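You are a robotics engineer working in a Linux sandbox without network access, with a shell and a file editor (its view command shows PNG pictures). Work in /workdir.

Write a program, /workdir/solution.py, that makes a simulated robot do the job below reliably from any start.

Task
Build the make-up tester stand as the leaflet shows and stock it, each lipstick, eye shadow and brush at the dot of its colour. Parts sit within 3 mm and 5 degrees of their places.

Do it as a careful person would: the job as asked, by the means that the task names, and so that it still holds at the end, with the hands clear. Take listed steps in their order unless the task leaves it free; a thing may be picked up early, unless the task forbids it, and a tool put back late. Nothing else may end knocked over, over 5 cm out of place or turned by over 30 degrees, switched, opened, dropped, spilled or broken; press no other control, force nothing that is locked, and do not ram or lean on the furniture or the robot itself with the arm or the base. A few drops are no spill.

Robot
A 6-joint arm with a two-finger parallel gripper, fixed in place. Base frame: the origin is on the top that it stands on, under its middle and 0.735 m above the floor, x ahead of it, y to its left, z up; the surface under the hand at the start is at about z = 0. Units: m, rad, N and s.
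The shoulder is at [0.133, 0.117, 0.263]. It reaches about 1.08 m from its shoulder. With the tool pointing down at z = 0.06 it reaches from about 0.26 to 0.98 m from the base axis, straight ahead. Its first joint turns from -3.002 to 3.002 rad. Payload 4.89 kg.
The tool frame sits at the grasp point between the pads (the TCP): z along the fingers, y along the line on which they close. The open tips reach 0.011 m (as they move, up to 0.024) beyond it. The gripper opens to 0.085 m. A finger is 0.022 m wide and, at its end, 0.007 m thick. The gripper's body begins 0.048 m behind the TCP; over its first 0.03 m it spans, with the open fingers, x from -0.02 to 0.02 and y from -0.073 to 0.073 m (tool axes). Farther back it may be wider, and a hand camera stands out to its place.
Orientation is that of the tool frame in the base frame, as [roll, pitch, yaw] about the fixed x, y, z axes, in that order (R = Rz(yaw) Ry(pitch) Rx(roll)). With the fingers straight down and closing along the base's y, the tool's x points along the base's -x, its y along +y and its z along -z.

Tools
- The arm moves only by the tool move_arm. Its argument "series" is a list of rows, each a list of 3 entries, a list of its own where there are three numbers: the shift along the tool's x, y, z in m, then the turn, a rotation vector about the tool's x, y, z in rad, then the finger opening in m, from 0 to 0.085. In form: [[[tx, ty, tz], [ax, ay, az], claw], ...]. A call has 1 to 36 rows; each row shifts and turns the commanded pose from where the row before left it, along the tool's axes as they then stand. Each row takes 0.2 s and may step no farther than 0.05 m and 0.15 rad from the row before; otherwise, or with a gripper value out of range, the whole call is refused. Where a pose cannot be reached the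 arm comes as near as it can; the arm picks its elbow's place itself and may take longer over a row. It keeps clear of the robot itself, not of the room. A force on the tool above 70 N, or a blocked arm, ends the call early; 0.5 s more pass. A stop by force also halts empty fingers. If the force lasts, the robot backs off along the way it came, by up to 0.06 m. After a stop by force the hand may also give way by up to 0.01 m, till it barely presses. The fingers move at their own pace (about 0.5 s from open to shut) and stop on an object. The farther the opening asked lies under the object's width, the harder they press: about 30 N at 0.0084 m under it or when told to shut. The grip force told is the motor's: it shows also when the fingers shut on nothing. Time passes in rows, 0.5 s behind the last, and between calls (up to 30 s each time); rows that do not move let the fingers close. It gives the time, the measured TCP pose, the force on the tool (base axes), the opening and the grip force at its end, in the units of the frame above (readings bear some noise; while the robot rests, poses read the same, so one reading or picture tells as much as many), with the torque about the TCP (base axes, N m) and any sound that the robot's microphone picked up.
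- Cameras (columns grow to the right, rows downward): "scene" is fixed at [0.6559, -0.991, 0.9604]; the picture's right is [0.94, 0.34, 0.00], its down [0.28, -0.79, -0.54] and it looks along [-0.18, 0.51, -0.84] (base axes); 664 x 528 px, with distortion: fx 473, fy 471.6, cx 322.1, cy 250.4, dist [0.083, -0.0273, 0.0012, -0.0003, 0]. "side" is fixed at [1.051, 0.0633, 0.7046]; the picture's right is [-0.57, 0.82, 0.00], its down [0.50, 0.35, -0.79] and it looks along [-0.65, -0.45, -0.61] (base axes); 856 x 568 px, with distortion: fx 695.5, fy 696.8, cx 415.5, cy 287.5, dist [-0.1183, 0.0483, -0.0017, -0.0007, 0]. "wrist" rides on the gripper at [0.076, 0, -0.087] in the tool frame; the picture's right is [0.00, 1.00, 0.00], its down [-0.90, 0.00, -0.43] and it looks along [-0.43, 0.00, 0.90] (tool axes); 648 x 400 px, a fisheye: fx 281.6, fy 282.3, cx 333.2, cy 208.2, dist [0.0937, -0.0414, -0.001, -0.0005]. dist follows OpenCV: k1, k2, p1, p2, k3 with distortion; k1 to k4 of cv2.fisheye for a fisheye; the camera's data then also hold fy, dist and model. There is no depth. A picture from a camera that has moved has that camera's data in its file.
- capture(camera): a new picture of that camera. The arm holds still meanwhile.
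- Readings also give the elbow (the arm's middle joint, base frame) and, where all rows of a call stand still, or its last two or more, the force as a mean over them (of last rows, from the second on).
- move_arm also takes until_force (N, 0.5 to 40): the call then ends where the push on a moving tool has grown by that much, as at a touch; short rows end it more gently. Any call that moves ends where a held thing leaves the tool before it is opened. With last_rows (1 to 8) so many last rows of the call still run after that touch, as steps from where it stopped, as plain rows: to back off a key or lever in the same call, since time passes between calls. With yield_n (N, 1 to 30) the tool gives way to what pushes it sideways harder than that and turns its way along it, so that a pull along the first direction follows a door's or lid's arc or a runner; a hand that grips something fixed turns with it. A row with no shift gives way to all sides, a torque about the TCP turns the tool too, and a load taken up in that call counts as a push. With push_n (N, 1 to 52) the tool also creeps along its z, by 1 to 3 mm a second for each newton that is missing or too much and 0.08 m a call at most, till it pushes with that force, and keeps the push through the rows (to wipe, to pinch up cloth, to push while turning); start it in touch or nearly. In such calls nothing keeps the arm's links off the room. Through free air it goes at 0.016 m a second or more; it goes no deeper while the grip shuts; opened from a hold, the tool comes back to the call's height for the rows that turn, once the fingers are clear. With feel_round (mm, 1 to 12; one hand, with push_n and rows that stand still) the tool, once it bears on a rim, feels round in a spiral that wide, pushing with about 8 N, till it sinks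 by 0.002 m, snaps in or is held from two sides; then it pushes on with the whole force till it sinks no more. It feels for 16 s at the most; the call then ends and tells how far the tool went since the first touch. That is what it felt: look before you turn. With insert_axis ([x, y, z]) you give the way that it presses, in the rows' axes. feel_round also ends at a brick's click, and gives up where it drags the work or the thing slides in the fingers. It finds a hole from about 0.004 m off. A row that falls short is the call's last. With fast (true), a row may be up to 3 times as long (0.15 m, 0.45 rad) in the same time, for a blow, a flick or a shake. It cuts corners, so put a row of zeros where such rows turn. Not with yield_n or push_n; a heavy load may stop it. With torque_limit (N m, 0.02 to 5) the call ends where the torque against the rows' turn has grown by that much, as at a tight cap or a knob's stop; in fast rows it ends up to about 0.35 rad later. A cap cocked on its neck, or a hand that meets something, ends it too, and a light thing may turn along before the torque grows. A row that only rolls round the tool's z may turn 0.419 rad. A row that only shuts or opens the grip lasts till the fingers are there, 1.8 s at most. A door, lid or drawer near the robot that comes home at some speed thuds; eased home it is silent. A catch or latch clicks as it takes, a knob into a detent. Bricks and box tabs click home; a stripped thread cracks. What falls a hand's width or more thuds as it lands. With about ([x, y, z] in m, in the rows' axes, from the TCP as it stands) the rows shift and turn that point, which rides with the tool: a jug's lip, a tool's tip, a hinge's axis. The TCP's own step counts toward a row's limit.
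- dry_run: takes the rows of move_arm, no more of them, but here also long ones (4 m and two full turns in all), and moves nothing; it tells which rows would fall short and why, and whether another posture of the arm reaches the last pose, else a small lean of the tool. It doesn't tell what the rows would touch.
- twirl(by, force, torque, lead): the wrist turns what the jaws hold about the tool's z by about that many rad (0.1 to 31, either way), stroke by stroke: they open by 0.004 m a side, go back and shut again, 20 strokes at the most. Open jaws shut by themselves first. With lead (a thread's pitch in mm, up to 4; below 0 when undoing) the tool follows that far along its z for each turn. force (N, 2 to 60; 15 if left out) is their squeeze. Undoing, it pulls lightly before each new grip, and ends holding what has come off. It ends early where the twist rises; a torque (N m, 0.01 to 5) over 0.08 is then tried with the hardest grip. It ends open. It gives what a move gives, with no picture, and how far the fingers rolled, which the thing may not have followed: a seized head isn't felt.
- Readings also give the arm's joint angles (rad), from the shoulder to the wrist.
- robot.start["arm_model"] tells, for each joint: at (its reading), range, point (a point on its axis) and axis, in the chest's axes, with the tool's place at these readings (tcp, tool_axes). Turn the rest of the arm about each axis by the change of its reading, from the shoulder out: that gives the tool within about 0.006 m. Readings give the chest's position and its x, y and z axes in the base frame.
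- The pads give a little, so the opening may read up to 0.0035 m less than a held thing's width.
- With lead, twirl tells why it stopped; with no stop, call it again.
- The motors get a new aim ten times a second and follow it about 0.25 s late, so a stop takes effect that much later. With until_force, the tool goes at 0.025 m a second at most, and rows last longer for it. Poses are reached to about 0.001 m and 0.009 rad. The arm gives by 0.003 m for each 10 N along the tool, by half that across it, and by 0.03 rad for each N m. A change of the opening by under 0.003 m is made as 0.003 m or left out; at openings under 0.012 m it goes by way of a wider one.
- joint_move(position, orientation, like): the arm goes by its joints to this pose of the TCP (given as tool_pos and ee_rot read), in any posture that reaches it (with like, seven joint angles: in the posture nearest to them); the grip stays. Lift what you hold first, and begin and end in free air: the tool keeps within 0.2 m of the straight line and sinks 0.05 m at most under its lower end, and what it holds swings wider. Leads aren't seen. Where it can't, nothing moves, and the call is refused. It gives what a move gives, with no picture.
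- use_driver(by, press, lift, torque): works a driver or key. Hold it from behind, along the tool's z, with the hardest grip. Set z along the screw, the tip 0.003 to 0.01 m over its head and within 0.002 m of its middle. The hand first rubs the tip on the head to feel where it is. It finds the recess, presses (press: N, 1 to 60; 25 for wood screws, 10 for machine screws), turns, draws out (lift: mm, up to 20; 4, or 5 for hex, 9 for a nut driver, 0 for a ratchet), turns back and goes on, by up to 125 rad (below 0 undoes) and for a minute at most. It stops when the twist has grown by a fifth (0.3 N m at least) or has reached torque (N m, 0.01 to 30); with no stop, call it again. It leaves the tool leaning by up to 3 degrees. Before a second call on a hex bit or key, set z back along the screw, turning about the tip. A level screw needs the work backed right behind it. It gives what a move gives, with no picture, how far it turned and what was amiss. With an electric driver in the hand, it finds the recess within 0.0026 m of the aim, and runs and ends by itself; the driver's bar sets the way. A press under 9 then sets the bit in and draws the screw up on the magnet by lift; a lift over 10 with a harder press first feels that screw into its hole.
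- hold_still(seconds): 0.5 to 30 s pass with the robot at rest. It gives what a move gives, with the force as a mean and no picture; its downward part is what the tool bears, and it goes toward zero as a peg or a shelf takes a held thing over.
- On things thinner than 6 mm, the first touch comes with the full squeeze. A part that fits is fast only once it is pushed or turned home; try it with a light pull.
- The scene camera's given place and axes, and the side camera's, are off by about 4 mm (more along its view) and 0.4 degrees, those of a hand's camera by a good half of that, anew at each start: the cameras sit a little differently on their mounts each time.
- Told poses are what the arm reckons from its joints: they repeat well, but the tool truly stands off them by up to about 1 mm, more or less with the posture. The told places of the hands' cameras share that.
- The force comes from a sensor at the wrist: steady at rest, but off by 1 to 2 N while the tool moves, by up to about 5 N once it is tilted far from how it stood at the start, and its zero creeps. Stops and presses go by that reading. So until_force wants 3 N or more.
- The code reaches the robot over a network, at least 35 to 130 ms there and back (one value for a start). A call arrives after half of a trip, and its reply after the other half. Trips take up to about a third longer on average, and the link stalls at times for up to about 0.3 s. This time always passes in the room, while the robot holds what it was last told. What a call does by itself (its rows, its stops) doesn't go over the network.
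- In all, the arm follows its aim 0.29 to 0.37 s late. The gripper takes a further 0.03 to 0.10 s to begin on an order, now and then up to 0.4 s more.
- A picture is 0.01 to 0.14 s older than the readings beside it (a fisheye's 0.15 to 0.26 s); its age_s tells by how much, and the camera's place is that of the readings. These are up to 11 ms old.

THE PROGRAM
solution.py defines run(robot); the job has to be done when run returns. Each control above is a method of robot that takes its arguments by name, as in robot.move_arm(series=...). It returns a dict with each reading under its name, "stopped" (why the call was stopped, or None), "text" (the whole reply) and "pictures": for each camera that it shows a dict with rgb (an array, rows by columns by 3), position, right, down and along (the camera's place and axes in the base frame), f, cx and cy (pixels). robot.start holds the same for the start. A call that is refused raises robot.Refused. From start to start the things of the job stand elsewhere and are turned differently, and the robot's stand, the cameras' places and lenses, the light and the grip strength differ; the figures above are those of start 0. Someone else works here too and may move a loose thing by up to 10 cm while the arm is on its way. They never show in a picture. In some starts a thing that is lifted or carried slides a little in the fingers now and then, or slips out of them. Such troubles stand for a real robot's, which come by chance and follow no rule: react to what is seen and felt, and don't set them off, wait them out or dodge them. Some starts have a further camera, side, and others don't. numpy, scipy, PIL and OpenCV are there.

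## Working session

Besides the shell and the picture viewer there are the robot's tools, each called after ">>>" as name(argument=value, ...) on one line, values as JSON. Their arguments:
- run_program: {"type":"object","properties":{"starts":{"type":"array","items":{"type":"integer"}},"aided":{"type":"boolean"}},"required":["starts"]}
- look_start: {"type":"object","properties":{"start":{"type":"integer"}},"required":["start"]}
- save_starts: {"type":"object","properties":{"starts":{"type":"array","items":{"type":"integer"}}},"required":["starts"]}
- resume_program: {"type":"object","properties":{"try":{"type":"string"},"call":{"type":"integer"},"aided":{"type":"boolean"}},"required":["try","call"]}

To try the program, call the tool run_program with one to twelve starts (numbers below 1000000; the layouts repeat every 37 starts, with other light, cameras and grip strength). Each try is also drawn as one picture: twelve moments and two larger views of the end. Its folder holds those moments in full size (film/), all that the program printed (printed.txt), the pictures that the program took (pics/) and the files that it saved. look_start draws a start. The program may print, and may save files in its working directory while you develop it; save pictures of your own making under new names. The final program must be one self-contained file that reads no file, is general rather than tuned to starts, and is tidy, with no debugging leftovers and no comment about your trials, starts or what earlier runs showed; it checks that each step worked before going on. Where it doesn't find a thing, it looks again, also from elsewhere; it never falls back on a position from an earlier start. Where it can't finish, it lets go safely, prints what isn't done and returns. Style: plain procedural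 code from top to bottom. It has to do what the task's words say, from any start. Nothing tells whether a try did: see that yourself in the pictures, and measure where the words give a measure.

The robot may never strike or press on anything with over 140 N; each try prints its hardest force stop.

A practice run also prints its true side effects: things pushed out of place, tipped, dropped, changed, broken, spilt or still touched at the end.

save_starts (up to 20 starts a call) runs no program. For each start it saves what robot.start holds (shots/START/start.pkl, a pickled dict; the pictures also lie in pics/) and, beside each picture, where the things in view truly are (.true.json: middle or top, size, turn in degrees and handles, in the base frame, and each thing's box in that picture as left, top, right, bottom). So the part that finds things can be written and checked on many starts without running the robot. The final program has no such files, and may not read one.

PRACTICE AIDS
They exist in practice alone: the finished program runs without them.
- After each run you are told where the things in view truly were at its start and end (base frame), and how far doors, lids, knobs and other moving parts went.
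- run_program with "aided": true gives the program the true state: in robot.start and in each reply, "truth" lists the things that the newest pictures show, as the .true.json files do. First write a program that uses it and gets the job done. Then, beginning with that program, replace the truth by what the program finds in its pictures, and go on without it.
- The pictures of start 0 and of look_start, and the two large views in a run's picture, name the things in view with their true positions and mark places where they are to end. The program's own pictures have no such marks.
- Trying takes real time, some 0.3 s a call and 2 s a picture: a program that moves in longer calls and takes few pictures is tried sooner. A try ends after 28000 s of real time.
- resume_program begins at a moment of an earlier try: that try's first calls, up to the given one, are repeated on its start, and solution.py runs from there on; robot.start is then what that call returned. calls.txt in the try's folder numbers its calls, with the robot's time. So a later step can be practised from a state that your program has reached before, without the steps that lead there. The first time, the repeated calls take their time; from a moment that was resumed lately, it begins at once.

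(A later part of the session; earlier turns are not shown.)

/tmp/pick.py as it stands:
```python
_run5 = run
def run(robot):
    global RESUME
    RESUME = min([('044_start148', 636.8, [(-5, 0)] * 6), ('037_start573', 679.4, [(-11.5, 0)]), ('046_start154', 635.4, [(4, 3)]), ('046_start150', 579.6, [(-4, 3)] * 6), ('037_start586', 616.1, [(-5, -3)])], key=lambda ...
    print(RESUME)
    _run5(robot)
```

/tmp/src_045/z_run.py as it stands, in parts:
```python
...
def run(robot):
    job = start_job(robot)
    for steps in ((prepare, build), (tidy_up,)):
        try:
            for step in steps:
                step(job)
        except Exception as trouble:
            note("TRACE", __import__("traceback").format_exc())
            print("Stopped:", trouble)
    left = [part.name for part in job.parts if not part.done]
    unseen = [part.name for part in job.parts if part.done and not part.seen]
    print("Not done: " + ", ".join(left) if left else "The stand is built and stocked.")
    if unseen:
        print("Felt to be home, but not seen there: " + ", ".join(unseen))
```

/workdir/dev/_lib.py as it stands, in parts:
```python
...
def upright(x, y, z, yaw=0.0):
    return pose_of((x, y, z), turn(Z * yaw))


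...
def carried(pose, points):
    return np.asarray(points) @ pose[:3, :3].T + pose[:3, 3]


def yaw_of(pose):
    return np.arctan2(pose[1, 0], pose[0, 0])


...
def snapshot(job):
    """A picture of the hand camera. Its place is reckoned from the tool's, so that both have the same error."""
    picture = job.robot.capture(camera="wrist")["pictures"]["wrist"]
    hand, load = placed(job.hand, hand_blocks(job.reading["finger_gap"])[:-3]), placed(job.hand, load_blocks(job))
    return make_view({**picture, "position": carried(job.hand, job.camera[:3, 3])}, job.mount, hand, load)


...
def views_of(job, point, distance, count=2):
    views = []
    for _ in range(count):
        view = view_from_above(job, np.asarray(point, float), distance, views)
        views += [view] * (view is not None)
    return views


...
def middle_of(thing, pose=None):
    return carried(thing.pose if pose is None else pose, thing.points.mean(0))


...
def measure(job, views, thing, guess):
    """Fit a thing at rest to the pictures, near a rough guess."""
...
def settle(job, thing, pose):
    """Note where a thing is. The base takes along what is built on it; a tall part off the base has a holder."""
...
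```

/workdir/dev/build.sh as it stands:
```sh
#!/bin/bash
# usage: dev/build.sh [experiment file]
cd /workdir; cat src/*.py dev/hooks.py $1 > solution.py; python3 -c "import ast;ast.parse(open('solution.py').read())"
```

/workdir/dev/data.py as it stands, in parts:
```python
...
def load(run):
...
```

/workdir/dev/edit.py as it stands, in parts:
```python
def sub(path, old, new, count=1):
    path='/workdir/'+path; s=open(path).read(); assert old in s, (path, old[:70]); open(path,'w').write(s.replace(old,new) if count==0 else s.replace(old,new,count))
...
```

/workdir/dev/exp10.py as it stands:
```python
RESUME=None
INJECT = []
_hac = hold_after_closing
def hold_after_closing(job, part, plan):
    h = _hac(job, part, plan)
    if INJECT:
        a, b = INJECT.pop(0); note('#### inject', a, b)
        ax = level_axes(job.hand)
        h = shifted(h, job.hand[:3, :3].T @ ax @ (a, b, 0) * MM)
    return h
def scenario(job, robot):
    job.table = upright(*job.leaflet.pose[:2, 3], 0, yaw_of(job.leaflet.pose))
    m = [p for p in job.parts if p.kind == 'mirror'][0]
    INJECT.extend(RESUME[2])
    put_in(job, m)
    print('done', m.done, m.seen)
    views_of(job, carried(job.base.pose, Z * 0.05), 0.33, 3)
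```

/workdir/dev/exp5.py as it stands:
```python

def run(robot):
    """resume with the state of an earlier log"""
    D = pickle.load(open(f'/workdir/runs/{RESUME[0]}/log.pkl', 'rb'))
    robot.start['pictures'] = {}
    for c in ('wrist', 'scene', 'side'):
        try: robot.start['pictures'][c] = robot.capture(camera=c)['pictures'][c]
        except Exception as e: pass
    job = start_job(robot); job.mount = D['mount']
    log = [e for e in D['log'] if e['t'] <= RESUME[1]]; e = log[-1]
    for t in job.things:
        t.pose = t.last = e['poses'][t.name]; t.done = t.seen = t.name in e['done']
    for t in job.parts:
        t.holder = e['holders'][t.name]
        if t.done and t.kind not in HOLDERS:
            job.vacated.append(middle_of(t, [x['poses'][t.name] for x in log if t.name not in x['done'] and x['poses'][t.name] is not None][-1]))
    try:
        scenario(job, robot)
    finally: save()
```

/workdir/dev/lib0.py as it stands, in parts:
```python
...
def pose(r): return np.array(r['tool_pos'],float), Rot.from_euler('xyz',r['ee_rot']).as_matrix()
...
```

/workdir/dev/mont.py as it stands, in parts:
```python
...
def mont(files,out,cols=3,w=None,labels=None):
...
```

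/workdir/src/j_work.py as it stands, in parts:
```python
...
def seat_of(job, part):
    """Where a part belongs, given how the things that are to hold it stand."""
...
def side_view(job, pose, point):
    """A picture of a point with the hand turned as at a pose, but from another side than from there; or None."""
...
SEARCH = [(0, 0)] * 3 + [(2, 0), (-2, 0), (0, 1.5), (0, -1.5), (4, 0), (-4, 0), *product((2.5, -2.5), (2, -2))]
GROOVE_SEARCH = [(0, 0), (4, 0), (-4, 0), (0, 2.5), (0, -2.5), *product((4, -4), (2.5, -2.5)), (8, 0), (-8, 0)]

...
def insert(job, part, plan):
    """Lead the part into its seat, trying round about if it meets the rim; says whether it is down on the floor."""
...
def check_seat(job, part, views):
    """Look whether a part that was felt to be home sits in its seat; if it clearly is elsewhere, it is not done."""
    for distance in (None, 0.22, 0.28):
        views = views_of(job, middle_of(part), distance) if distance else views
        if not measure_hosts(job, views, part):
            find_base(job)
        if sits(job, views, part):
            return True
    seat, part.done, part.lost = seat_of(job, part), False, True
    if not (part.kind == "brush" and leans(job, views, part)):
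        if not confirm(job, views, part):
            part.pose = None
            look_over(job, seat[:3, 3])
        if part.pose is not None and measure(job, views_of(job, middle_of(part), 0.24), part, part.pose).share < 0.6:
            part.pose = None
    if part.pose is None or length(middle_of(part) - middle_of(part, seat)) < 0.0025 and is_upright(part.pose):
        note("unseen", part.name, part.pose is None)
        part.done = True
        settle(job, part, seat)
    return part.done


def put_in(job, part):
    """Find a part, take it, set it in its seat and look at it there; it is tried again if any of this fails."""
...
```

>>> resume_program(try="037_start586", call=307)

```text
start 586: the program ran to its end; ended at 715 s after 54 calls; force stops 0; side effects: none; picture: runs/056_start586/film.png
truly, at the start (base frame, m): tester stand base middle [0.344, -0.442, 0.012], turned 87.0 degrees; lipstick riser middle [0.524, -0.622, 0.014], turned -75.0 degrees; beige lipstick middle [0.363, -0.125, 0.04], turned 78.0 degrees; pink lipstick middle [0.285, -0.14, 0.04], turned 90.0 degrees; orange lipstick middle [0.34, -0.07, 0.04], turned 90.0 degrees; red lipstick middle [0.275, -0.189, 0.04], turned -156.0 degrees; purple lipstick middle [0.341, -0.158, 0.04], turned 5.0 degrees; brown lipstick middle [0.26, -0.081, 0.04], turned -170.0 degrees; blue eye shadow middle [0.463, -0.1, 0.013], turned 90.0 degrees; teal eye shadow middle [0.41, -0.257, 0.013], turned -175.0 degrees; green eye shadow middle [0.405, -0.06, 0.013], turned 90.0 degrees; yellow eye shadow middle [0.463, -0.18, 0.013], turned 90.0 degrees; grey eye shadow middle [0.405, -0.14, 0.013], turned 90.0 degrees; bronzer brush middle [0.329, -0.704, 0.071], turned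 87.0 degrees; blush brush middle [0.331, -0.655, 0.067], turned 87.0 degrees; eye brush middle [0.326, -0.754, 0.062], turned 87.0 degrees
truly, at the end (base frame, m): tester stand base middle [0.344, -0.442, 0.012], turned 87.0 degrees; lipstick riser middle [0.335, -0.464, 0.031], turned -93.0 degrees; beige lipstick middle [0.331, -0.547, 0.066], turned 0.0 degrees; pink lipstick middle [0.332, -0.514, 0.066], turned 147.0 degrees; orange lipstick middle [0.334, -0.481, 0.066], turned 161.0 degrees; red lipstick middle [0.336, -0.448, 0.066], turned 171.0 degrees; purple lipstick middle [0.338, -0.415, 0.066], turned -88.0 degrees; brown lipstick middle [0.34, -0.382, 0.066], turned 126.0 degrees; blue eye shadow middle [0.394, -0.546, 0.026], turned 50.0 degrees; teal eye shadow middle [0.397, -0.496, 0.026], turned -132.0 degrees; green eye shadow middle [0.399, -0.445, 0.026], turned 132.0 degrees; yellow eye shadow middle [0.402, -0.394, 0.026], turned 121.0 degrees; grey eye shadow middle [0.404, -0.343, 0.026], turned 147.0 degrees; bronzer brush middle [0.334, -0.702, 0.071], turned 88.0 degrees; blush brush middle [0.336, -0.652, 0.067], turned 88.0 degrees; eye brush middle [0.331, -0.752, 0.062], turned 88.0 degrees
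('037_start586', 616.1, [(-5, -3)])
done True False
```

```bash
cd /workdir && for r in $(ls -d runs/05[56]*); do echo $r; grep -v " host " $r/notes.txt | cut -c1-150; done
```

```text
runs/055_start573
 687.8 confirm mirror [0.405, 0.6681, 0.0054] 0.3 0.6458 0.4592
 691.8 confirm mirror [-0.9363, 1.2074, 0.0126] 0.3 0.6778 0.6188
 691.8 confirm mirror [1.7017, -2.0677, -2.9102] 0.3 0.7149 0.5625
 691.8 plan mirror 0.8239 15.0 [-3.9841, 0.0, 100.8689] 0.018 at [230.5786, -195.6599, 1.3527] [-0.0266, 0.006]
 699.0 grip None [0.1292, 0.5859, -2.1204] 0.004 16.9 [2.1, -1.2, 0.3]
 699.0 #### inject -11.5 0
 701.1 lifted 0.004 -1.3
 721.5 groove 0 0 120.2228
 730.8 groove 4 0 118.4449
 740.2 groove -4 0 117.07
 749.8 groove 0 2.5 115.7916
 765.2 touch 4 True [0.8319, -0.879, 5.8993] [1.2, -1.3, 0.0] [0.05, 0.21, 0.08]
 766.2 touch 12 True [0.4654, -0.2147, 5.3327] [0.9, -1.9, -1.2] [0.13, 0.05, 0.1]
 777.8 confirm mirror [-10.613, -11.0546, -0.1914] 0.3 0.817 0.4403
 783.6 confirm mirror [0.1432, 5.0914, -0.0404] 0.3 0.7347 0.5706
 791.8 confirm mirror [1.6101, -1.7216, -0.0324] 0.3 0.5886 0.5886
 791.8 confirm mirror [-1.9354, -0.5299, -2.6465] 0.3 0.6751 0.5912
 791.8 plan mirror 1.7242 15.1304 [-3.9841, -0.5203, 100.8598] 0.018 at [221.139, -203.8833, 3.7879] [-0.0164, 0.0166]
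 799.0 grip None [0.7294, -0.6597, 0.0233] 0.004 17.1 [1.7, -1.6, 0.2]
 801.1 lifted 0.004 -1.3
 827.0 touch 4 True [-0.0627, 0.3223, 0.0748] [1.1, -1.2, 0.2] [0.16, 0.07, 0.07]
 827.0 groove 0 0 0.0748
 833.6 sits? mirror [-0.0409, -0.2288, 0.0502] 0.2788 0.3 0.818 0.352
runs/056_start586
 623.1 confirm mirror [2.3055, 3.0365, -0.0017] 0.3 0.5951 0.3472
 627.5 confirm mirror [-1.704, 0.1761, 0.0004] 0.3 0.7729 0.7729
 627.5 confirm mirror [1.1887, -1.6355, -1.2391] 0.3 0.6172 0.4447
 627.5 plan mirror 0.3208 0.0 [0.0, 0.0, 101.3934] 0.018 at [271.3877, -750.47, 2.5685] [0.0218, 0.0122]
 634.3 grip None [-0.4206, 1.0227, -0.0858] 0.004 16.8 [1.6, 1.0, 0.7]
 634.3 #### inject -5 -3
 636.3 lifted 0.004 -0.9
 649.8 groove 0 0 140.8352
 655.3 groove 4 0 141.1023
 660.6 groove -4 0 141.192
 674.6 touch 4 True [0.347, 1.0943, 23.2968] [0.5, 0.1, 1.0] [-0.07, 0.04, 0.03]
 675.7 touch 12 True [-0.0438, -0.137, 23.1057] [0.0, 0.2, 1.9] [0.17, -0.05, 0.04]
 675.7 groove 0 2.5 23.1041
 682.1 sits? mirror [1.0134, -0.0021, -0.7604] 0.4132 0.3 0.3811 0.1947
 690.1 sits? mirror [0.5683, -0.0205, 0.1036] 0.219 0.3 0.3732 0.292
 697.2 sits? mirror [0.6631, -0.0388, -0.3554] 0.3393 0.3 0.3766 0.1994
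 697.2 confirm mirror [7.0609, 1.8981, 2.4067] 0.3 0.5285 0.4822
 705.0 unseen mirror True
```

```bash
cd /workdir/dev && cat > t28.py <<'EOF'
from data import *
import sys
run=sys.argv[1]
P=sorted(glob.glob(f'/workdir/runs/{run}/pics/*_wrist.png'))[1:]
D=pickle.load(open(f'/workdir/runs/{run}/log.pkl','rb'))
S=list(zip(P,D['log']))
ims=[cv2.imread(f) for f,e in S[2:11]]; lab=[f[-13:-10]+e['tag'][:16] for f,e in S[2:11]]
mont(ims,'../v/a.png',3,None,lab)
EOF
python3 t28.py 056_start586
```

```text
(no output)
```

View /workdir/v/a.png

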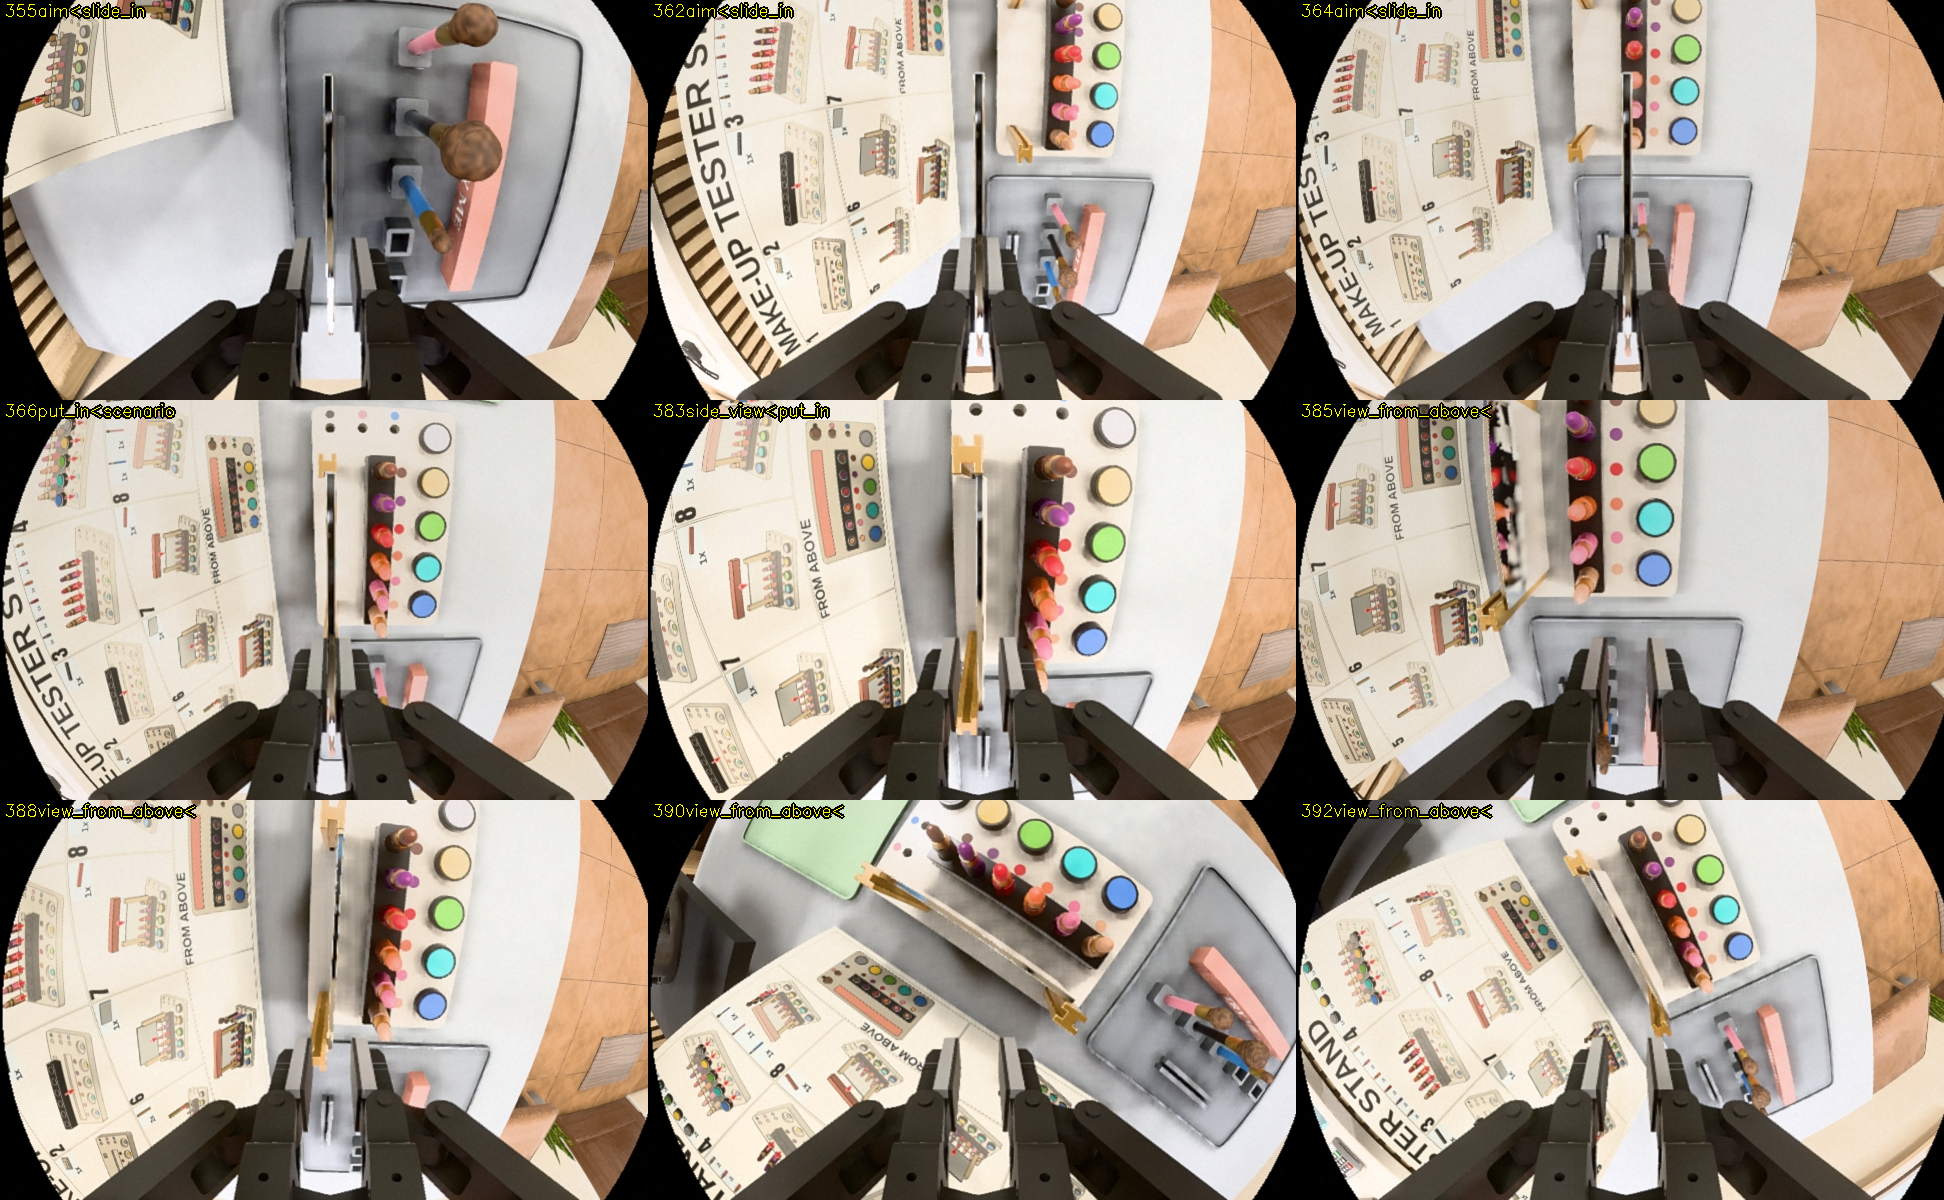

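```bash
cd /workdir && sed -n 20,215p src/h_look.py
```

```text
    way = unit(ways[length(ways).argmax()])
    if length(np.cross(ways, way)).max() > 0.004:
        return None
    return upright(*pose[:3, 3], yaw_of(pose) + wrapped(np.arctan2(way[1], way[0]) - yaw_of(pose), np.pi))


def end_error(views, header, pose, screens):
    """How far the header lies from a pose along its length, by where its red ends in the pictures."""
    way, middle, shifts = pose[:3, 0], middle_of(header, pose), np.arange(-220, 221) * MM / 2
    half_height, votes = middle[2] - bottom_of(placed(pose, header.shape.blocks)), -0.1 * np.abs(shifts)
    patch = np.array([way * x + np.cross(Z, way) * y for x in (-0.0015, 0, 0.0015) for y in (-0.005, 0, 0.005)])
    for view, out in product(views, (way, -way)):
        red, green, _ = np.moveaxis(view.image / 255, -1, 0)
        redness = np.clip((red - green) * green - np.median((red - green) * green), 0, 0.3)
        ends = middle + out * header.points[:, 0].max() + np.outer(shifts, way)
        ends += np.outer(np.sign((ends - view.pose[:3, 3]) @ out), Z * half_height)
        inside, outside = (sample(redness, project(view, ends[:, None] + patch + out * d)).mean(1)
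                           for d in (-0.002, 0.002))
        step = (inside - outside) * (outside < 0.5 * inside)
        peaks = step * (step > 0.02) * (step == maximum_filter1d(step, 25)) * in_sight(view, ends, screens)
        votes += np.convolve(peaks, np.hanning(15), "same")
    return shifts[votes.argmax()]


def best_lengthwise(views, bar, fit, freedom, screens):
    """A level bar's fit, or a better one along its length: where the header ends, or the riser's holes repeat."""
    if bar.kind == "header":
        errors, needed = [end_error(views, bar, fit.pose, screens)], 0.9 * fit.count
    else:
        errors, needed = np.arange(-3, 4) * (RISER_HOLES[1] - RISER_HOLES[0]) * MM, 1.03 * fit.count
    others = [fit_shape(views, bar.shape, fit.pose @ pose_of(X * error), freedom, (2, 2), screens)
              for error in errors if abs(error) > 0.002]
    return max([other for other in others if other.count > needed], key=lambda other: other.count, default=fit)


def slid_to_ends(views, mirror, pose, guess, screens):
    """The mirror's pose, slid along its length to where its ends show near a guess.

    Edge-on views are left out: what its upper edge reflects would pass for an end.
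    """
    edges, shifts = mirror.shape.edges, np.arange(-50, 51) * MM / 2
    ends = SimpleNamespace(**{**vars(mirror.shape), "edges": edges[np.abs(edges[:, 3]) < 0.5]})
    pose, votes = pose @ pose_of(X * (inverse(pose) @ guess)[0, 3]), 1
    for view in [view for view in views if abs((inverse(pose) @ view.pose)[1, 3]) > 0.025]:
        places, _, along, normals = edge_points(view, ends, pose, screens)
        pixels = project(view, carried(pose, places) + shifts[:, None, None] * pose[:3, 0])
        votes += edge_votes(view, pixels, along, normals)
    return pose @ pose_of(X * shifts[(votes * (1 - 6 * np.abs(shifts))).argmax()])


def measure(job, views, thing, guess):
    """Fit a thing at rest to the pictures, near a rough guess."""
    screens, pivot = screens_for(job, thing), thing.points.mean(0)
    lever = np.ptp(carried(guess, thing.points), axis=0)[:2].max() / 2 * (thing.period > 0 or not is_upright(guess))
    if thing.kind == "post" and along_row(job, guess) is not None:
        guess, lever = along_row(job, guess), 0
    yaws = np.arange(-5, 5) * np.pi / 10 if thing.kind == "post" and 0 < lever < 0.02 else [0]
    slides = (0, -0.012, 0.012) if thing.kind == "riser" and lever > 0.05 else [0]
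    starts = [nudged(guess, np.r_[guess[:3, 0] * slide, 0, 0, yaw], np.eye(3), pivot)
              for yaw, slide in product(yaws, slides)]
    rough = max((best_nearby(views, thing.shape, start, screens, pivot, lever) for start in starts),
                key=lambda option: option[0])[1]
    lean = 0.04 if thing.lost else 0.015 if thing.kind in HOLDERS or not is_upright(rough) else 0.003
    rise, lean = (0.005, 0.012) if thing.seat is None else (0.003, lean) if len(views) > 1 else (2e-5, 2e-4)
    freedom = [0.008, 0.008, rise, lean, lean, 0.08 if lever else 1e-4]
    fit = fit_shape(views, thing.shape, rough, freedom, (4, 3, 2, 2), screens, pivot=pivot)
    if thing.kind == "mirror":
        slid = slid_to_ends(views, thing, fit.pose, guess, screens)
        return fit_shape(views, thing.shape, slid, freedom, (2, 2), screens, pivot=pivot)
    return best_lengthwise(views, thing, fit, freedom, screens) if thing.kind in BARS and lever > 0.05 else fit


def overlaps(job, thing, pose):
    others = blocks_of([] if thing.members else standing(job, [thing]))
    return clearance(placed([pose], thing.shape.blocks), others)[0] < -0.005


def settle(job, thing, pose):
    """Note where a thing is. The base takes along what is built on it; a tall part off the base has a holder."""
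    if thing.period == np.pi and thing.last is not None and pose[:3, 0] @ thing.last[:3, 0] < -0.7:
        pose = pose @ upright(0, 0, 0, np.pi) if pose[:3, 2] @ thing.last[:3, 2] > 0.7 else pose
    if thing is job.base:
        pose = upright(*pose[:2, 3], 0, yaw_of(pose))
        for part in [part for part in job.parts if part.done]:
            part.pose = pose @ inverse(thing.last) @ part.pose
    if thing.kind in HOLDERS and is_upright(pose) and not (thing.done or thing.lost):
        thing.holder = placed(pose, HOLDERS[thing.kind])
    thing.pose = thing.last = pose


def guesses(job, views, thing, middle, radius, fallen):
    """The poses near a place at which the pictures may show a thing, with their scores."""
    if not thing.looks:
        return plate_candidates(views, thing, middle, radius) if len(views) > 1 and not fallen else []
    screens = screens_for(job, thing)
    if thing.lost:
        rests, decks = thing.rests * (not fallen), blocks_of([job.base])
    else:
        rests, decks = thing.rests[1:] if fallen else thing.rests[:1], NOTHING
    return [guess for rest in rests for guise in guises(thing, rest)
            for guess in candidates(views, guise, rest, middle, radius, screens, decks)]


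def propped(thing, pose):
    """A pose; for a post or brush that has fallen, those near it in which one end may rest on something."""
    if not thing.lost or thing.kind not in HOLDERS or is_upright(pose):
        return [pose]
    way, ground = pose[:3, 2], bottom_of(placed(pose, thing.shape.blocks))
    poses = [pose_of(pose[:3, 3] + way * slide, turn(np.cross(Z, way) * pitch) @ pose[:3, :3])
             for pitch, slide in product(np.arange(-3, 4) / 10, (0, -0.015, 0.015))]
    return [shifted(pose, Z * (ground - bottom_of(placed(pose, thing.shape.blocks)))) for pose in poses]


def twins(a, b):
    """Whether two things differ in their colours at most."""
    return a is b or a.kind == b.kind != "brush"


def colour_costs(shades, things, power):
    """How far the tones seen at some places are from each thing's, if the light makes all paler or darker alike."""
    wanted = tones(paled([[look.colour for look in painted(thing)] for thing in things], power))
    errors = (np.array(shades)[:, None] - wanted) * (1, 1, 0.4)
    return np.nansum(errors ** 2, (2, 3)) + 0.2 * abs(np.log(power)) / len(shades)


def sort_by_colour(things):
    """Deal out the places of the lipsticks, and those of the eye shadows, so that the colours agree best in all."""
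    for kind in ("lipstick", "shadow"):
        group = [thing for thing in things if thing.kind == kind]
        found = [(thing.pose, thing.shades) for thing in group if thing.pose is not None]
        if found:
            tables = [colour_costs([shades for _, shades in found], group, power) for power in (0.7, 1, 1.35, 1.8)]
            costs = min(tables, key=lambda table: table[linear_sum_assignment(table)].sum())
            note("costs", kind, np.array(costs))
            for thing in group:
                thing.pose = thing.shades = None
            for i, j in zip(*linear_sum_assignment(costs)):
                group[j].pose, group[j].shades = found[i]
                group[j].last = group[j].pose


def is_sunken(thing, pose):
    return thing.seat is not None and bottom_of(placed(pose, thing.shape.blocks)) < -0.0035


def is_convincing(thing, fit, proof):
    """Whether edges and colours show a thing well enough. That a part lies fallen takes more, unless it was lost."""
    if thing.seat is None:
        return fit.support > 0.25 and fit.share > 0.34 and proof > 0.4 * (0.7 - fit.share)
    share = 0.44 if is_upright(fit.pose) else 0.5 if thing.lost else 0.62
    colours = 0.25 if is_upright(fit.pose) or not thing.lost else np.interp(fit.share, (0.55, 0.75), (0.25, 0.08))
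    return fit.support > 0.25 and fit.share > share and proof > colours and not is_sunken(thing, fit.pose)


def find_things(job, views, things, middle, radius):
    """Look for some things near a place, first upright and then fallen; those that are found get their poses."""
    missing = [thing for thing in things if thing.pose is None]
    for fallen in (False, True) if views else ():
        sightings = []
        for thing in [thing for thing in missing if thing.pose is None]:
            screens = screens_for(job, thing)
            for score, guess in guesses(job, views, thing, middle, radius, fallen):
                if score > 0.12 and not overlaps(job, thing, guess):
                    fit = max((measure(job, views, thing, pose) for pose in propped(thing, guess)),
                              key=lambda option: option.count)
                    proof = colour_proof(views, thing, fit.pose, screens)
                    note("sight", thing.name, middle_of(thing, fit.pose), fit.pose[2, 2], score, proof, fit.share, fit.support)
                    if is_convincing(thing, fit, proof):
                        sightings.append((fit.support * fit.share * proof, thing, fit.pose))
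        for _, seen, pose in sorted(sightings, key=lambda sighting: -sighting[0]):
            thing = next((t for t in [seen] + missing if t.pose is None and twins(t, seen)), None)
            if thing is not None and not overlaps(job, thing, pose):
                settle(job, thing, pose)
                shown = tones_shown(views, thing, pose, screens_for(job, thing))
                thing.shades = np.array([np.median(t, 0) if len(t) else np.full(3, np.nan) for t in shown])
    sort_by_colour(missing)


def find_again(job, views, thing, radius):
    """Look for a thing near where it was; if it is not found, it keeps its former pose."""
    former, thing.pose = thing.pose, None
    find_things(job, views, [thing], middle_of(thing, former), radius)
    thing.pose = former if thing.pose is None else thing.pose


def confirm(job, views, thing):
    """Measure a thing where it should be; says whether the pictures show it there."""
    fit = measure(job, views, thing, thing.pose)
    proof = colour_proof(views, thing, fit.pose, screens_for(job, thing))
    note("confirm", thing.name, (fit.pose - thing.pose)[:3, 3] * 1000, proof, fit.share, fit.support)
    colours = proof > 0.05 or thing.lost and fit.share > 0.6 and not is_upright(fit.pose)
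    if fit.share + 0.25 * proof < 0.45 or fit.support < 0.08 or not colours or is_sunken(thing, fit.pose):
        return False
    settle(job, thing, fit.pose)
    return True
```

```bash
cd /workdir && cat > /tmp/ed.py <<'EOF'
import sys; sys.path.insert(0,'/workdir/dev')
from edit import *
P='src/j_work.py'
sub(P,'''        if part.pose is not None and measure(job, views_of(job, middle_of(part), 0.24), part, part.pose).share < 0.6:
            part.pose = None
''','''        least = 0.45 if part.kind == "mirror" else 0.6
        if part.pose is not None and measure(job, views_of(job, middle_of(part), 0.24), part, part.pose).share < least:
            part.pose = None
''')
EOF
python3 /tmp/ed.py; cat dev/exp10.py dev/exp5.py /tmp/pick.py > /tmp/e.py && dev/build.sh /tmp/e.py
```

```text
(no output)
```

>>> resume_program(try="037_start586", call=307)

```text
start 586: the program ran to its end; ended at 697 s after 38 calls; force stops 0; side effects: none; picture: runs/057_start586/film.png
truly, at the start (base frame, m): tester stand base middle [0.344, -0.442, 0.012], turned 87.0 degrees; lipstick riser middle [0.524, -0.622, 0.014], turned -75.0 degrees; beige lipstick middle [0.363, -0.125, 0.04], turned 78.0 degrees; pink lipstick middle [0.285, -0.14, 0.04], turned 90.0 degrees; orange lipstick middle [0.34, -0.07, 0.04], turned 90.0 degrees; red lipstick middle [0.275, -0.189, 0.04], turned -156.0 degrees; purple lipstick middle [0.341, -0.158, 0.04], turned 5.0 degrees; brown lipstick middle [0.26, -0.081, 0.04], turned -170.0 degrees; blue eye shadow middle [0.463, -0.1, 0.013], turned 90.0 degrees; teal eye shadow middle [0.41, -0.257, 0.013], turned -175.0 degrees; green eye shadow middle [0.405, -0.06, 0.013], turned 90.0 degrees; yellow eye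 shadow middle [0.463, -0.18, 0.013], turned 90.0 degrees; grey eye shadow middle [0.405, -0.14, 0.013], turned 90.0 degrees; bronzer brush middle [0.329, -0.704, 0.071], turned 87.0 degrees; blush brush middle [0.331, -0.655, 0.067], turned 87.0 degrees; eye brush middle [0.326, -0.754, 0.062], turned 87.0 degrees
truly, at the end (base frame, m): tester stand base middle [0.344, -0.442, 0.012], turned 87.0 degrees; lipstick riser middle [0.335, -0.464, 0.031], turned -93.0 degrees; beige lipstick middle [0.331, -0.547, 0.066], turned 0.0 degrees; pink lipstick middle [0.332, -0.514, 0.066], turned 147.0 degrees; orange lipstick middle [0.334, -0.481, 0.066], turned 161.0 degrees; red lipstick middle [0.336, -0.448, 0.066], turned 171.0 degrees; purple lipstick middle [0.338, -0.415, 0.066], turned -88.0 degrees; brown lipstick middle [0.34, -0.382, 0.066], turned 126.0 degrees; blue eye shadow middle [0.394, -0.546, 0.026], turned 50.0 degrees; teal eye shadow middle [0.397, -0.496, 0.026], turned -132.0 degrees; green eye shadow middle [0.399, -0.445, 0.026], turned 132.0 degrees; yellow eye shadow middle [0.402, -0.394, 0.026], turned 121.0 degrees; grey eye shadow middle [0.404, -0.343, 0.026], turned 147.0 degrees; bronzer brush middle [0.333, -0.702, 0.071], turned 88.0 degrees; blush brush middle [0.336, -0.652, 0.067], turned 88.0 degrees; eye brush middle [0.33, -0.752, 0.062], turned 88.0 degrees
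('037_start586', 616.1, [(-5, -3)])
done True True
```

```bash
cd /workdir && for r in $(ls -d runs/057*); do echo $r; grep -v " host " $r/notes.txt | cut -c1-150; done
```

```text
runs/057_start586
 623.1 confirm mirror [2.0301, 3.0857, 0.0011] 0.3 0.6834 0.3987
 627.5 confirm mirror [-0.5526, 0.1196, 0.0031] 0.3 0.722 0.722
 627.5 confirm mirror [1.0889, -1.42, -1.4248] 0.3 0.657 0.4734
 627.5 plan mirror 0.2998 0.0 [0.0, 0.0, 101.3934] 0.018 at [272.1639, -750.2619, 2.3883] [0.0118, 0.0095]
 634.3 grip None [-0.0705, 0.5478, 0.1646] 0.004 16.6 [1.4, 0.1, 1.5]
 634.3 #### inject -5 -3
 636.3 lifted 0.004 -0.8
 653.1 groove 0 0 116.5111
 662.6 groove 4 0 115.9086
 678.6 touch 4 True [0.3707, 1.4895, -1.2724] [-0.5, 0.9, 1.1] [-0.14, 0.13, -0.06]
 678.6 groove -4 0 -1.2724
 685.2 sits? mirror [0.1002, -0.3075, -1.2186] 0.3797 0.3 0.663 0.3364
```

```bash
cd /workdir && grep -n -E "^38[0-5] " runs/056_start586/calls.txt; grep -E "^(33[0-9]|34[0-9]) " runs/056_start586/calls.txt | tr '\n' ';'; cat > /tmp/sc.py <<'EOF'
RESUME=('037_start586', 616.1)
def scenario(job, robot):
    job.table = upright(*job.leaflet.pose[:2, 3], 0, yaw_of(job.leaflet.pose))
    m = [p for p in job.parts if p.kind == 'mirror'][0]
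    job.gap = 0.018
    m.done = True
    settle(job, m, seat_of(job, m))
    views = [snapshot(job), side_view(job, job.hand, middle_of(m))]
    print(check_seat(job, m, views))
    put_in(job, m)
    print('done', m.done, m.seen)
    views_of(job, carried(job.base.pose, Z * 0.05), 0.33, 3)
EOF
cat /tmp/sc.py dev/exp5.py > /tmp/e.py && dev/build.sh /tmp/e.py
```

```text
330 655.3 s move_arm;331 657.0 s move_arm;332 658.6 s move_arm;333 660.6 s move_arm;334 662.2 s move_arm;335 663.8 s move_arm;336 670.3 s move_arm;337 674.6 s move_arm;338 675.7 s move_arm;339 677.4 s move_arm;340 679.2 s move_arm;341 679.2 s capture;342 682.1 s move_arm;343 682.2 s capture;344 685.0 s move_arm;345 685.0 s capture;346 690.1 s move_arm;347 690.2 s capture;348 693.7 s move_arm;349 693.8 s capture;
```

>>> resume_program(try="056_start586", call=340)

```text
start 586: the program ran to its end; ended at 715 s after 26 calls; force stops 0; side effects: none; picture: runs/058_start586/film.png
truly, at the start (base frame, m): tester stand base middle [0.344, -0.442, 0.012], turned 87.0 degrees; lipstick riser middle [0.524, -0.622, 0.014], turned -75.0 degrees; beige lipstick middle [0.363, -0.125, 0.04], turned 78.0 degrees; pink lipstick middle [0.285, -0.14, 0.04], turned 90.0 degrees; orange lipstick middle [0.34, -0.07, 0.04], turned 90.0 degrees; red lipstick middle [0.275, -0.189, 0.04], turned -156.0 degrees; purple lipstick middle [0.341, -0.158, 0.04], turned 5.0 degrees; brown lipstick middle [0.26, -0.081, 0.04], turned -170.0 degrees; blue eye shadow middle [0.463, -0.1, 0.013], turned 90.0 degrees; teal eye shadow middle [0.41, -0.257, 0.013], turned -175.0 degrees; green eye shadow middle [0.405, -0.06, 0.013], turned 90.0 degrees; yellow eye shadow middle [0.463, -0.18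, 0.013], turned 90.0 degrees; grey eye shadow middle [0.405, -0.14, 0.013], turned 90.0 degrees; bronzer brush middle [0.329, -0.704, 0.071], turned 87.0 degrees; blush brush middle [0.331, -0.655, 0.067], turned 87.0 degrees; eye brush middle [0.326, -0.754, 0.062], turned 87.0 degrees
truly, at the end (base frame, m): tester stand base middle [0.344, -0.442, 0.012], turned 87.0 degrees; lipstick riser middle [0.335, -0.464, 0.031], turned -93.0 degrees; beige lipstick middle [0.33, -0.546, 0.066], turned 2.0 degrees; pink lipstick middle [0.332, -0.514, 0.066], turned 147.0 degrees; orange lipstick middle [0.333, -0.481, 0.066], turned 166.0 degrees; red lipstick middle [0.336, -0.448, 0.066], turned 167.0 degrees; purple lipstick middle [0.34, -0.416, 0.067], turned -86.0 degrees; brown lipstick middle [0.339, -0.382, 0.066], turned 121.0 degrees; blue eye shadow middle [0.394, -0.546, 0.026], turned 50.0 degrees; teal eye shadow middle [0.397, -0.496, 0.026], turned -132.0 degrees; green eye shadow middle [0.399, -0.445, 0.026], turned 132.0 degrees; yellow eye shadow middle [0.402, -0.394, 0.026], turned 121.0 degrees; grey eye shadow middle [0.404, -0.343, 0.026], turned 147.0 degrees; bronzer brush middle [0.334, -0.702, 0.071], turned 88.0 degrees; blush brush middle [0.336, -0.652, 0.067], turned 88.0 degrees; eye brush middle [0.331, -0.752, 0.062], turned 88.0 degrees
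True
done True False
```

```bash
cd /workdir && for r in $(ls -d runs/058*); do echo $r; grep -v " host " $r/notes.txt | cut -c1-150; done
```

```text
runs/058_start586
 681.3 sits? mirror [-0.0592, 0.0047, 0.1109] 0.0228 0.3 0.0692 0.0346
 687.3 sits? mirror [-0.3912, 0.0255, 0.2986] 0.2164 0.3 0.3847 0.1507
 693.0 sits? mirror [0.0886, -0.0081, -0.2069] 0.1405 0.3 0.2001 0.1059
 693.0 confirm mirror [-0.5136, -0.0874, -0.4587] 0.3 0.2518 0.1333
 702.1 confirm blush brush [5.598, 3.4611, 0.7215] 0.9066 0.9524 0.1506
 702.1 sight mirror [0.2568, -0.4764, 0.052] 0.9979 0.8773 0.3 0.3219 0.2409
 702.1 sight mirror [0.257, -0.4739, 0.056] 0.9999 0.8493 0.3 0.2732 0.2176
 702.1 sight mirror [0.2561, -0.4432, 0.0555] 0.9996 0.8146 0.3 0.3163 0.2529
 702.1 sight mirror [0.2574, -0.4644, 0.0533] 0.9988 0.8109 0.3 0.3491 0.2703
 702.1 sight mirror [0.2602, -0.4651, 0.0542] 0.9999 0.7938 0.3 0.2409 0.1939
 702.1 sight mirror [0.2594, -0.4432, 0.0537] 0.997 0.7578 0.3 0.3869 0.2833
 702.1 sight mirror [0.2618, -0.4988, 0.0552] 0.9999 0.7416 0.3 0.2365 0.178
 702.1 sight mirror [0.2581, -0.4428, 0.0536] 0.9981 0.6953 0.3 0.4289 0.3616
 702.1 sight mirror [0.2642, -0.4981, 0.0537] 0.9999 0.6876 0.3 0.1412 0.105
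 702.1 sight mirror [0.26, -0.4007, 0.0557] 0.9986 0.6863 0.3 0.3582 0.2762
 702.1 sight mirror [0.2565, -0.5034, 0.057] 0.999 0.656 0.3 0.2594 0.2047
 702.1 sight mirror [0.2554, -0.536, 0.0532] 0.9991 0.6171 0.3 0.2381 0.1671
 702.1 sight mirror [0.2527, -0.5375, 0.0538] 0.9994 0.6133 0.3 0.2358 0.1759
 702.1 sight mirror [0.261, -0.3985, 0.0559] 0.9978 0.5989 0.3 0.3846 0.2942
 702.1 sight mirror [0.2517, -0.5523, 0.0552] 0.9994 0.5829 0.3 0.2475 0.1805
 702.1 unseen mirror True
```

```bash
cd /workdir && cat > /tmp/ed.py <<'EOF'
import sys; sys.path.insert(0,'/workdir/dev')
from edit import *
P='src/j_work.py'
sub(P,'''        least = 0.45 if part.kind == "mirror" else 0.6
        if part.pose is not None and measure(job, views_of(job, middle_of(part), 0.24), part, part.pose).share < least:
''','''        if part.pose is not None and measure(job, views_of(job, middle_of(part), 0.24), part, part.pose).share < 0.6:
''')
sub(P,'GROOVE_SEARCH = [(0, 0), (4, 0), (-4, 0), (0, 2.5), (0, -2.5), *product((4, -4), (2.5, -2.5)), (8, 0), (-8, 0)]',
      'GROOVE_SEARCH = [(0, 0), (4, 0), (-4, 0), (0, 2), (0, -2), (8, 0), (-8, 0), *product((4, -4), (2, -2))]')
sub('src/z_run.py','''    print("Not done: " + ", ".join(left) if left else "The stand is built and stocked.")
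    if unseen:
        print("Felt to be home, but not seen there: " + ", ".join(unseen))
''','''    if left:
        print("Not done: " + ", ".join(left))
    if unseen:
        print("Felt to be home, but not seen there: " + ", ".join(unseen))
    if not left and not unseen:
        print("The stand is built and stocked.")
''')
EOF
python3 /tmp/ed.py; python3 dev/final.py; diff /tmp/solution_045.py solution.py; cp solution.py /tmp/solution_059.py; rm -rf /tmp/src_059; cp -r src /tmp/src_059; awk 'length>120' solution.py
```

```text
unused [] 2168 lines
1734a1735
> GROOVE_SEARCH = [(0, 0), (4, 0), (-4, 0), (0, 2), (0, -2), (8, 0), (-8, 0), *product((4, -4), (2, -2))]
1841,1845c1842,1843
<     """Lead the part into its seat, trying round about if it meets the rim; says whether it is down on the floor.
< 
<     The mirror goes in so deep that a slide in the fingers cannot be mistaken for a touch on the rim.
<     """
<     depth, hold, deep = depth_of(part), job.hold, part.kind == "mirror"
---
>     """Lead the part into its seat, trying round about if it meets the rim; says whether it is down on the floor."""
>     depth, hold = depth_of(part), job.hold
1851c1849
<         if not holds(job) or -0.005 < left < (0.04 if deep else min(depth - 0.0025, 0.004)):
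---
>         if not holds(job) or -0.005 < left < min(depth - 0.0025, 0.004):
1855c1853
<         slide = left - depth if deep or not holds(job) else feel_slide(job, seat, depth)
---
>         slide = feel_slide(job, seat, depth) if holds(job) else 0
1862a1861,1885
> def slide_in(job, part, plan):
>     """Feel for the posts' grooves with the mirror and slide it down them; says whether it is down on the floor.
> 
>     A touch at one end can turn it in the fingers, so it goes slowly and gives up once the touches come lower.
>     If it has slid down in the fingers, it reaches the floor early.
>     """
>     seat, rim, side = aim(job, part, plan, job.hold), depth_of(part), (-1) ** len(part.failed_grips)
>     for along, across in GROOVE_SEARCH:
>         if seat is None or not holds(job):
>             return False
>         place, height = shifted(seat, level_axes(job.hand) @ (along, across, 0) * side * MM), height_over(job, seat)
>         move(job, [held_over(job, place, height)], rest=4)
>         if not move(job, [held_over(job, place, depth_of(part) - 0.008)], step=0.0015, until_force=3):
>             if lower(job, place, 4) > 0.0015:
>                 lower(job, shifted(job.hand @ job.hold, -Z * height_over(job, seat)), 12)
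>         left = height_over(job, seat)
>         if not holds(job) or -0.005 < left < 0.04:
>             return holds(job)
>         move(job, [shifted(job.hand, Z * (height - left))], step=0.008, rest=4)
>         if left < rim - 0.0035:
>             return False
>         rim = max(rim, left)
>     return False
> 
> 
1910c1933,1934
<     part.seen = fit.score > 0.5 and np.abs(off).max() < (0.0013 if part is job.riser else 0.0025) and tilt < 0.02
---
>     least, slack = 0.6 if part.kind == "mirror" else 0.5, 0.0013 if part is job.riser else 0.0025
>     part.seen = fit.score > least and np.abs(off).max() < slack and tilt < 0.02
1958c1982
<         if plan.direct and insert(job, part, plan):
---
>         if plan.direct and (slide_in if part.kind == "mirror" else insert)(job, part, plan):
2139c2163,2164
<     print("Not done: " + ", ".join(left) if left else "The stand is built and stocked.")
---
>     if left:
>         print("Not done: " + ", ".join(left))
2141a2167,2168
>     if not left and not unseen:
>         print("The stand is built and stocked.")
```

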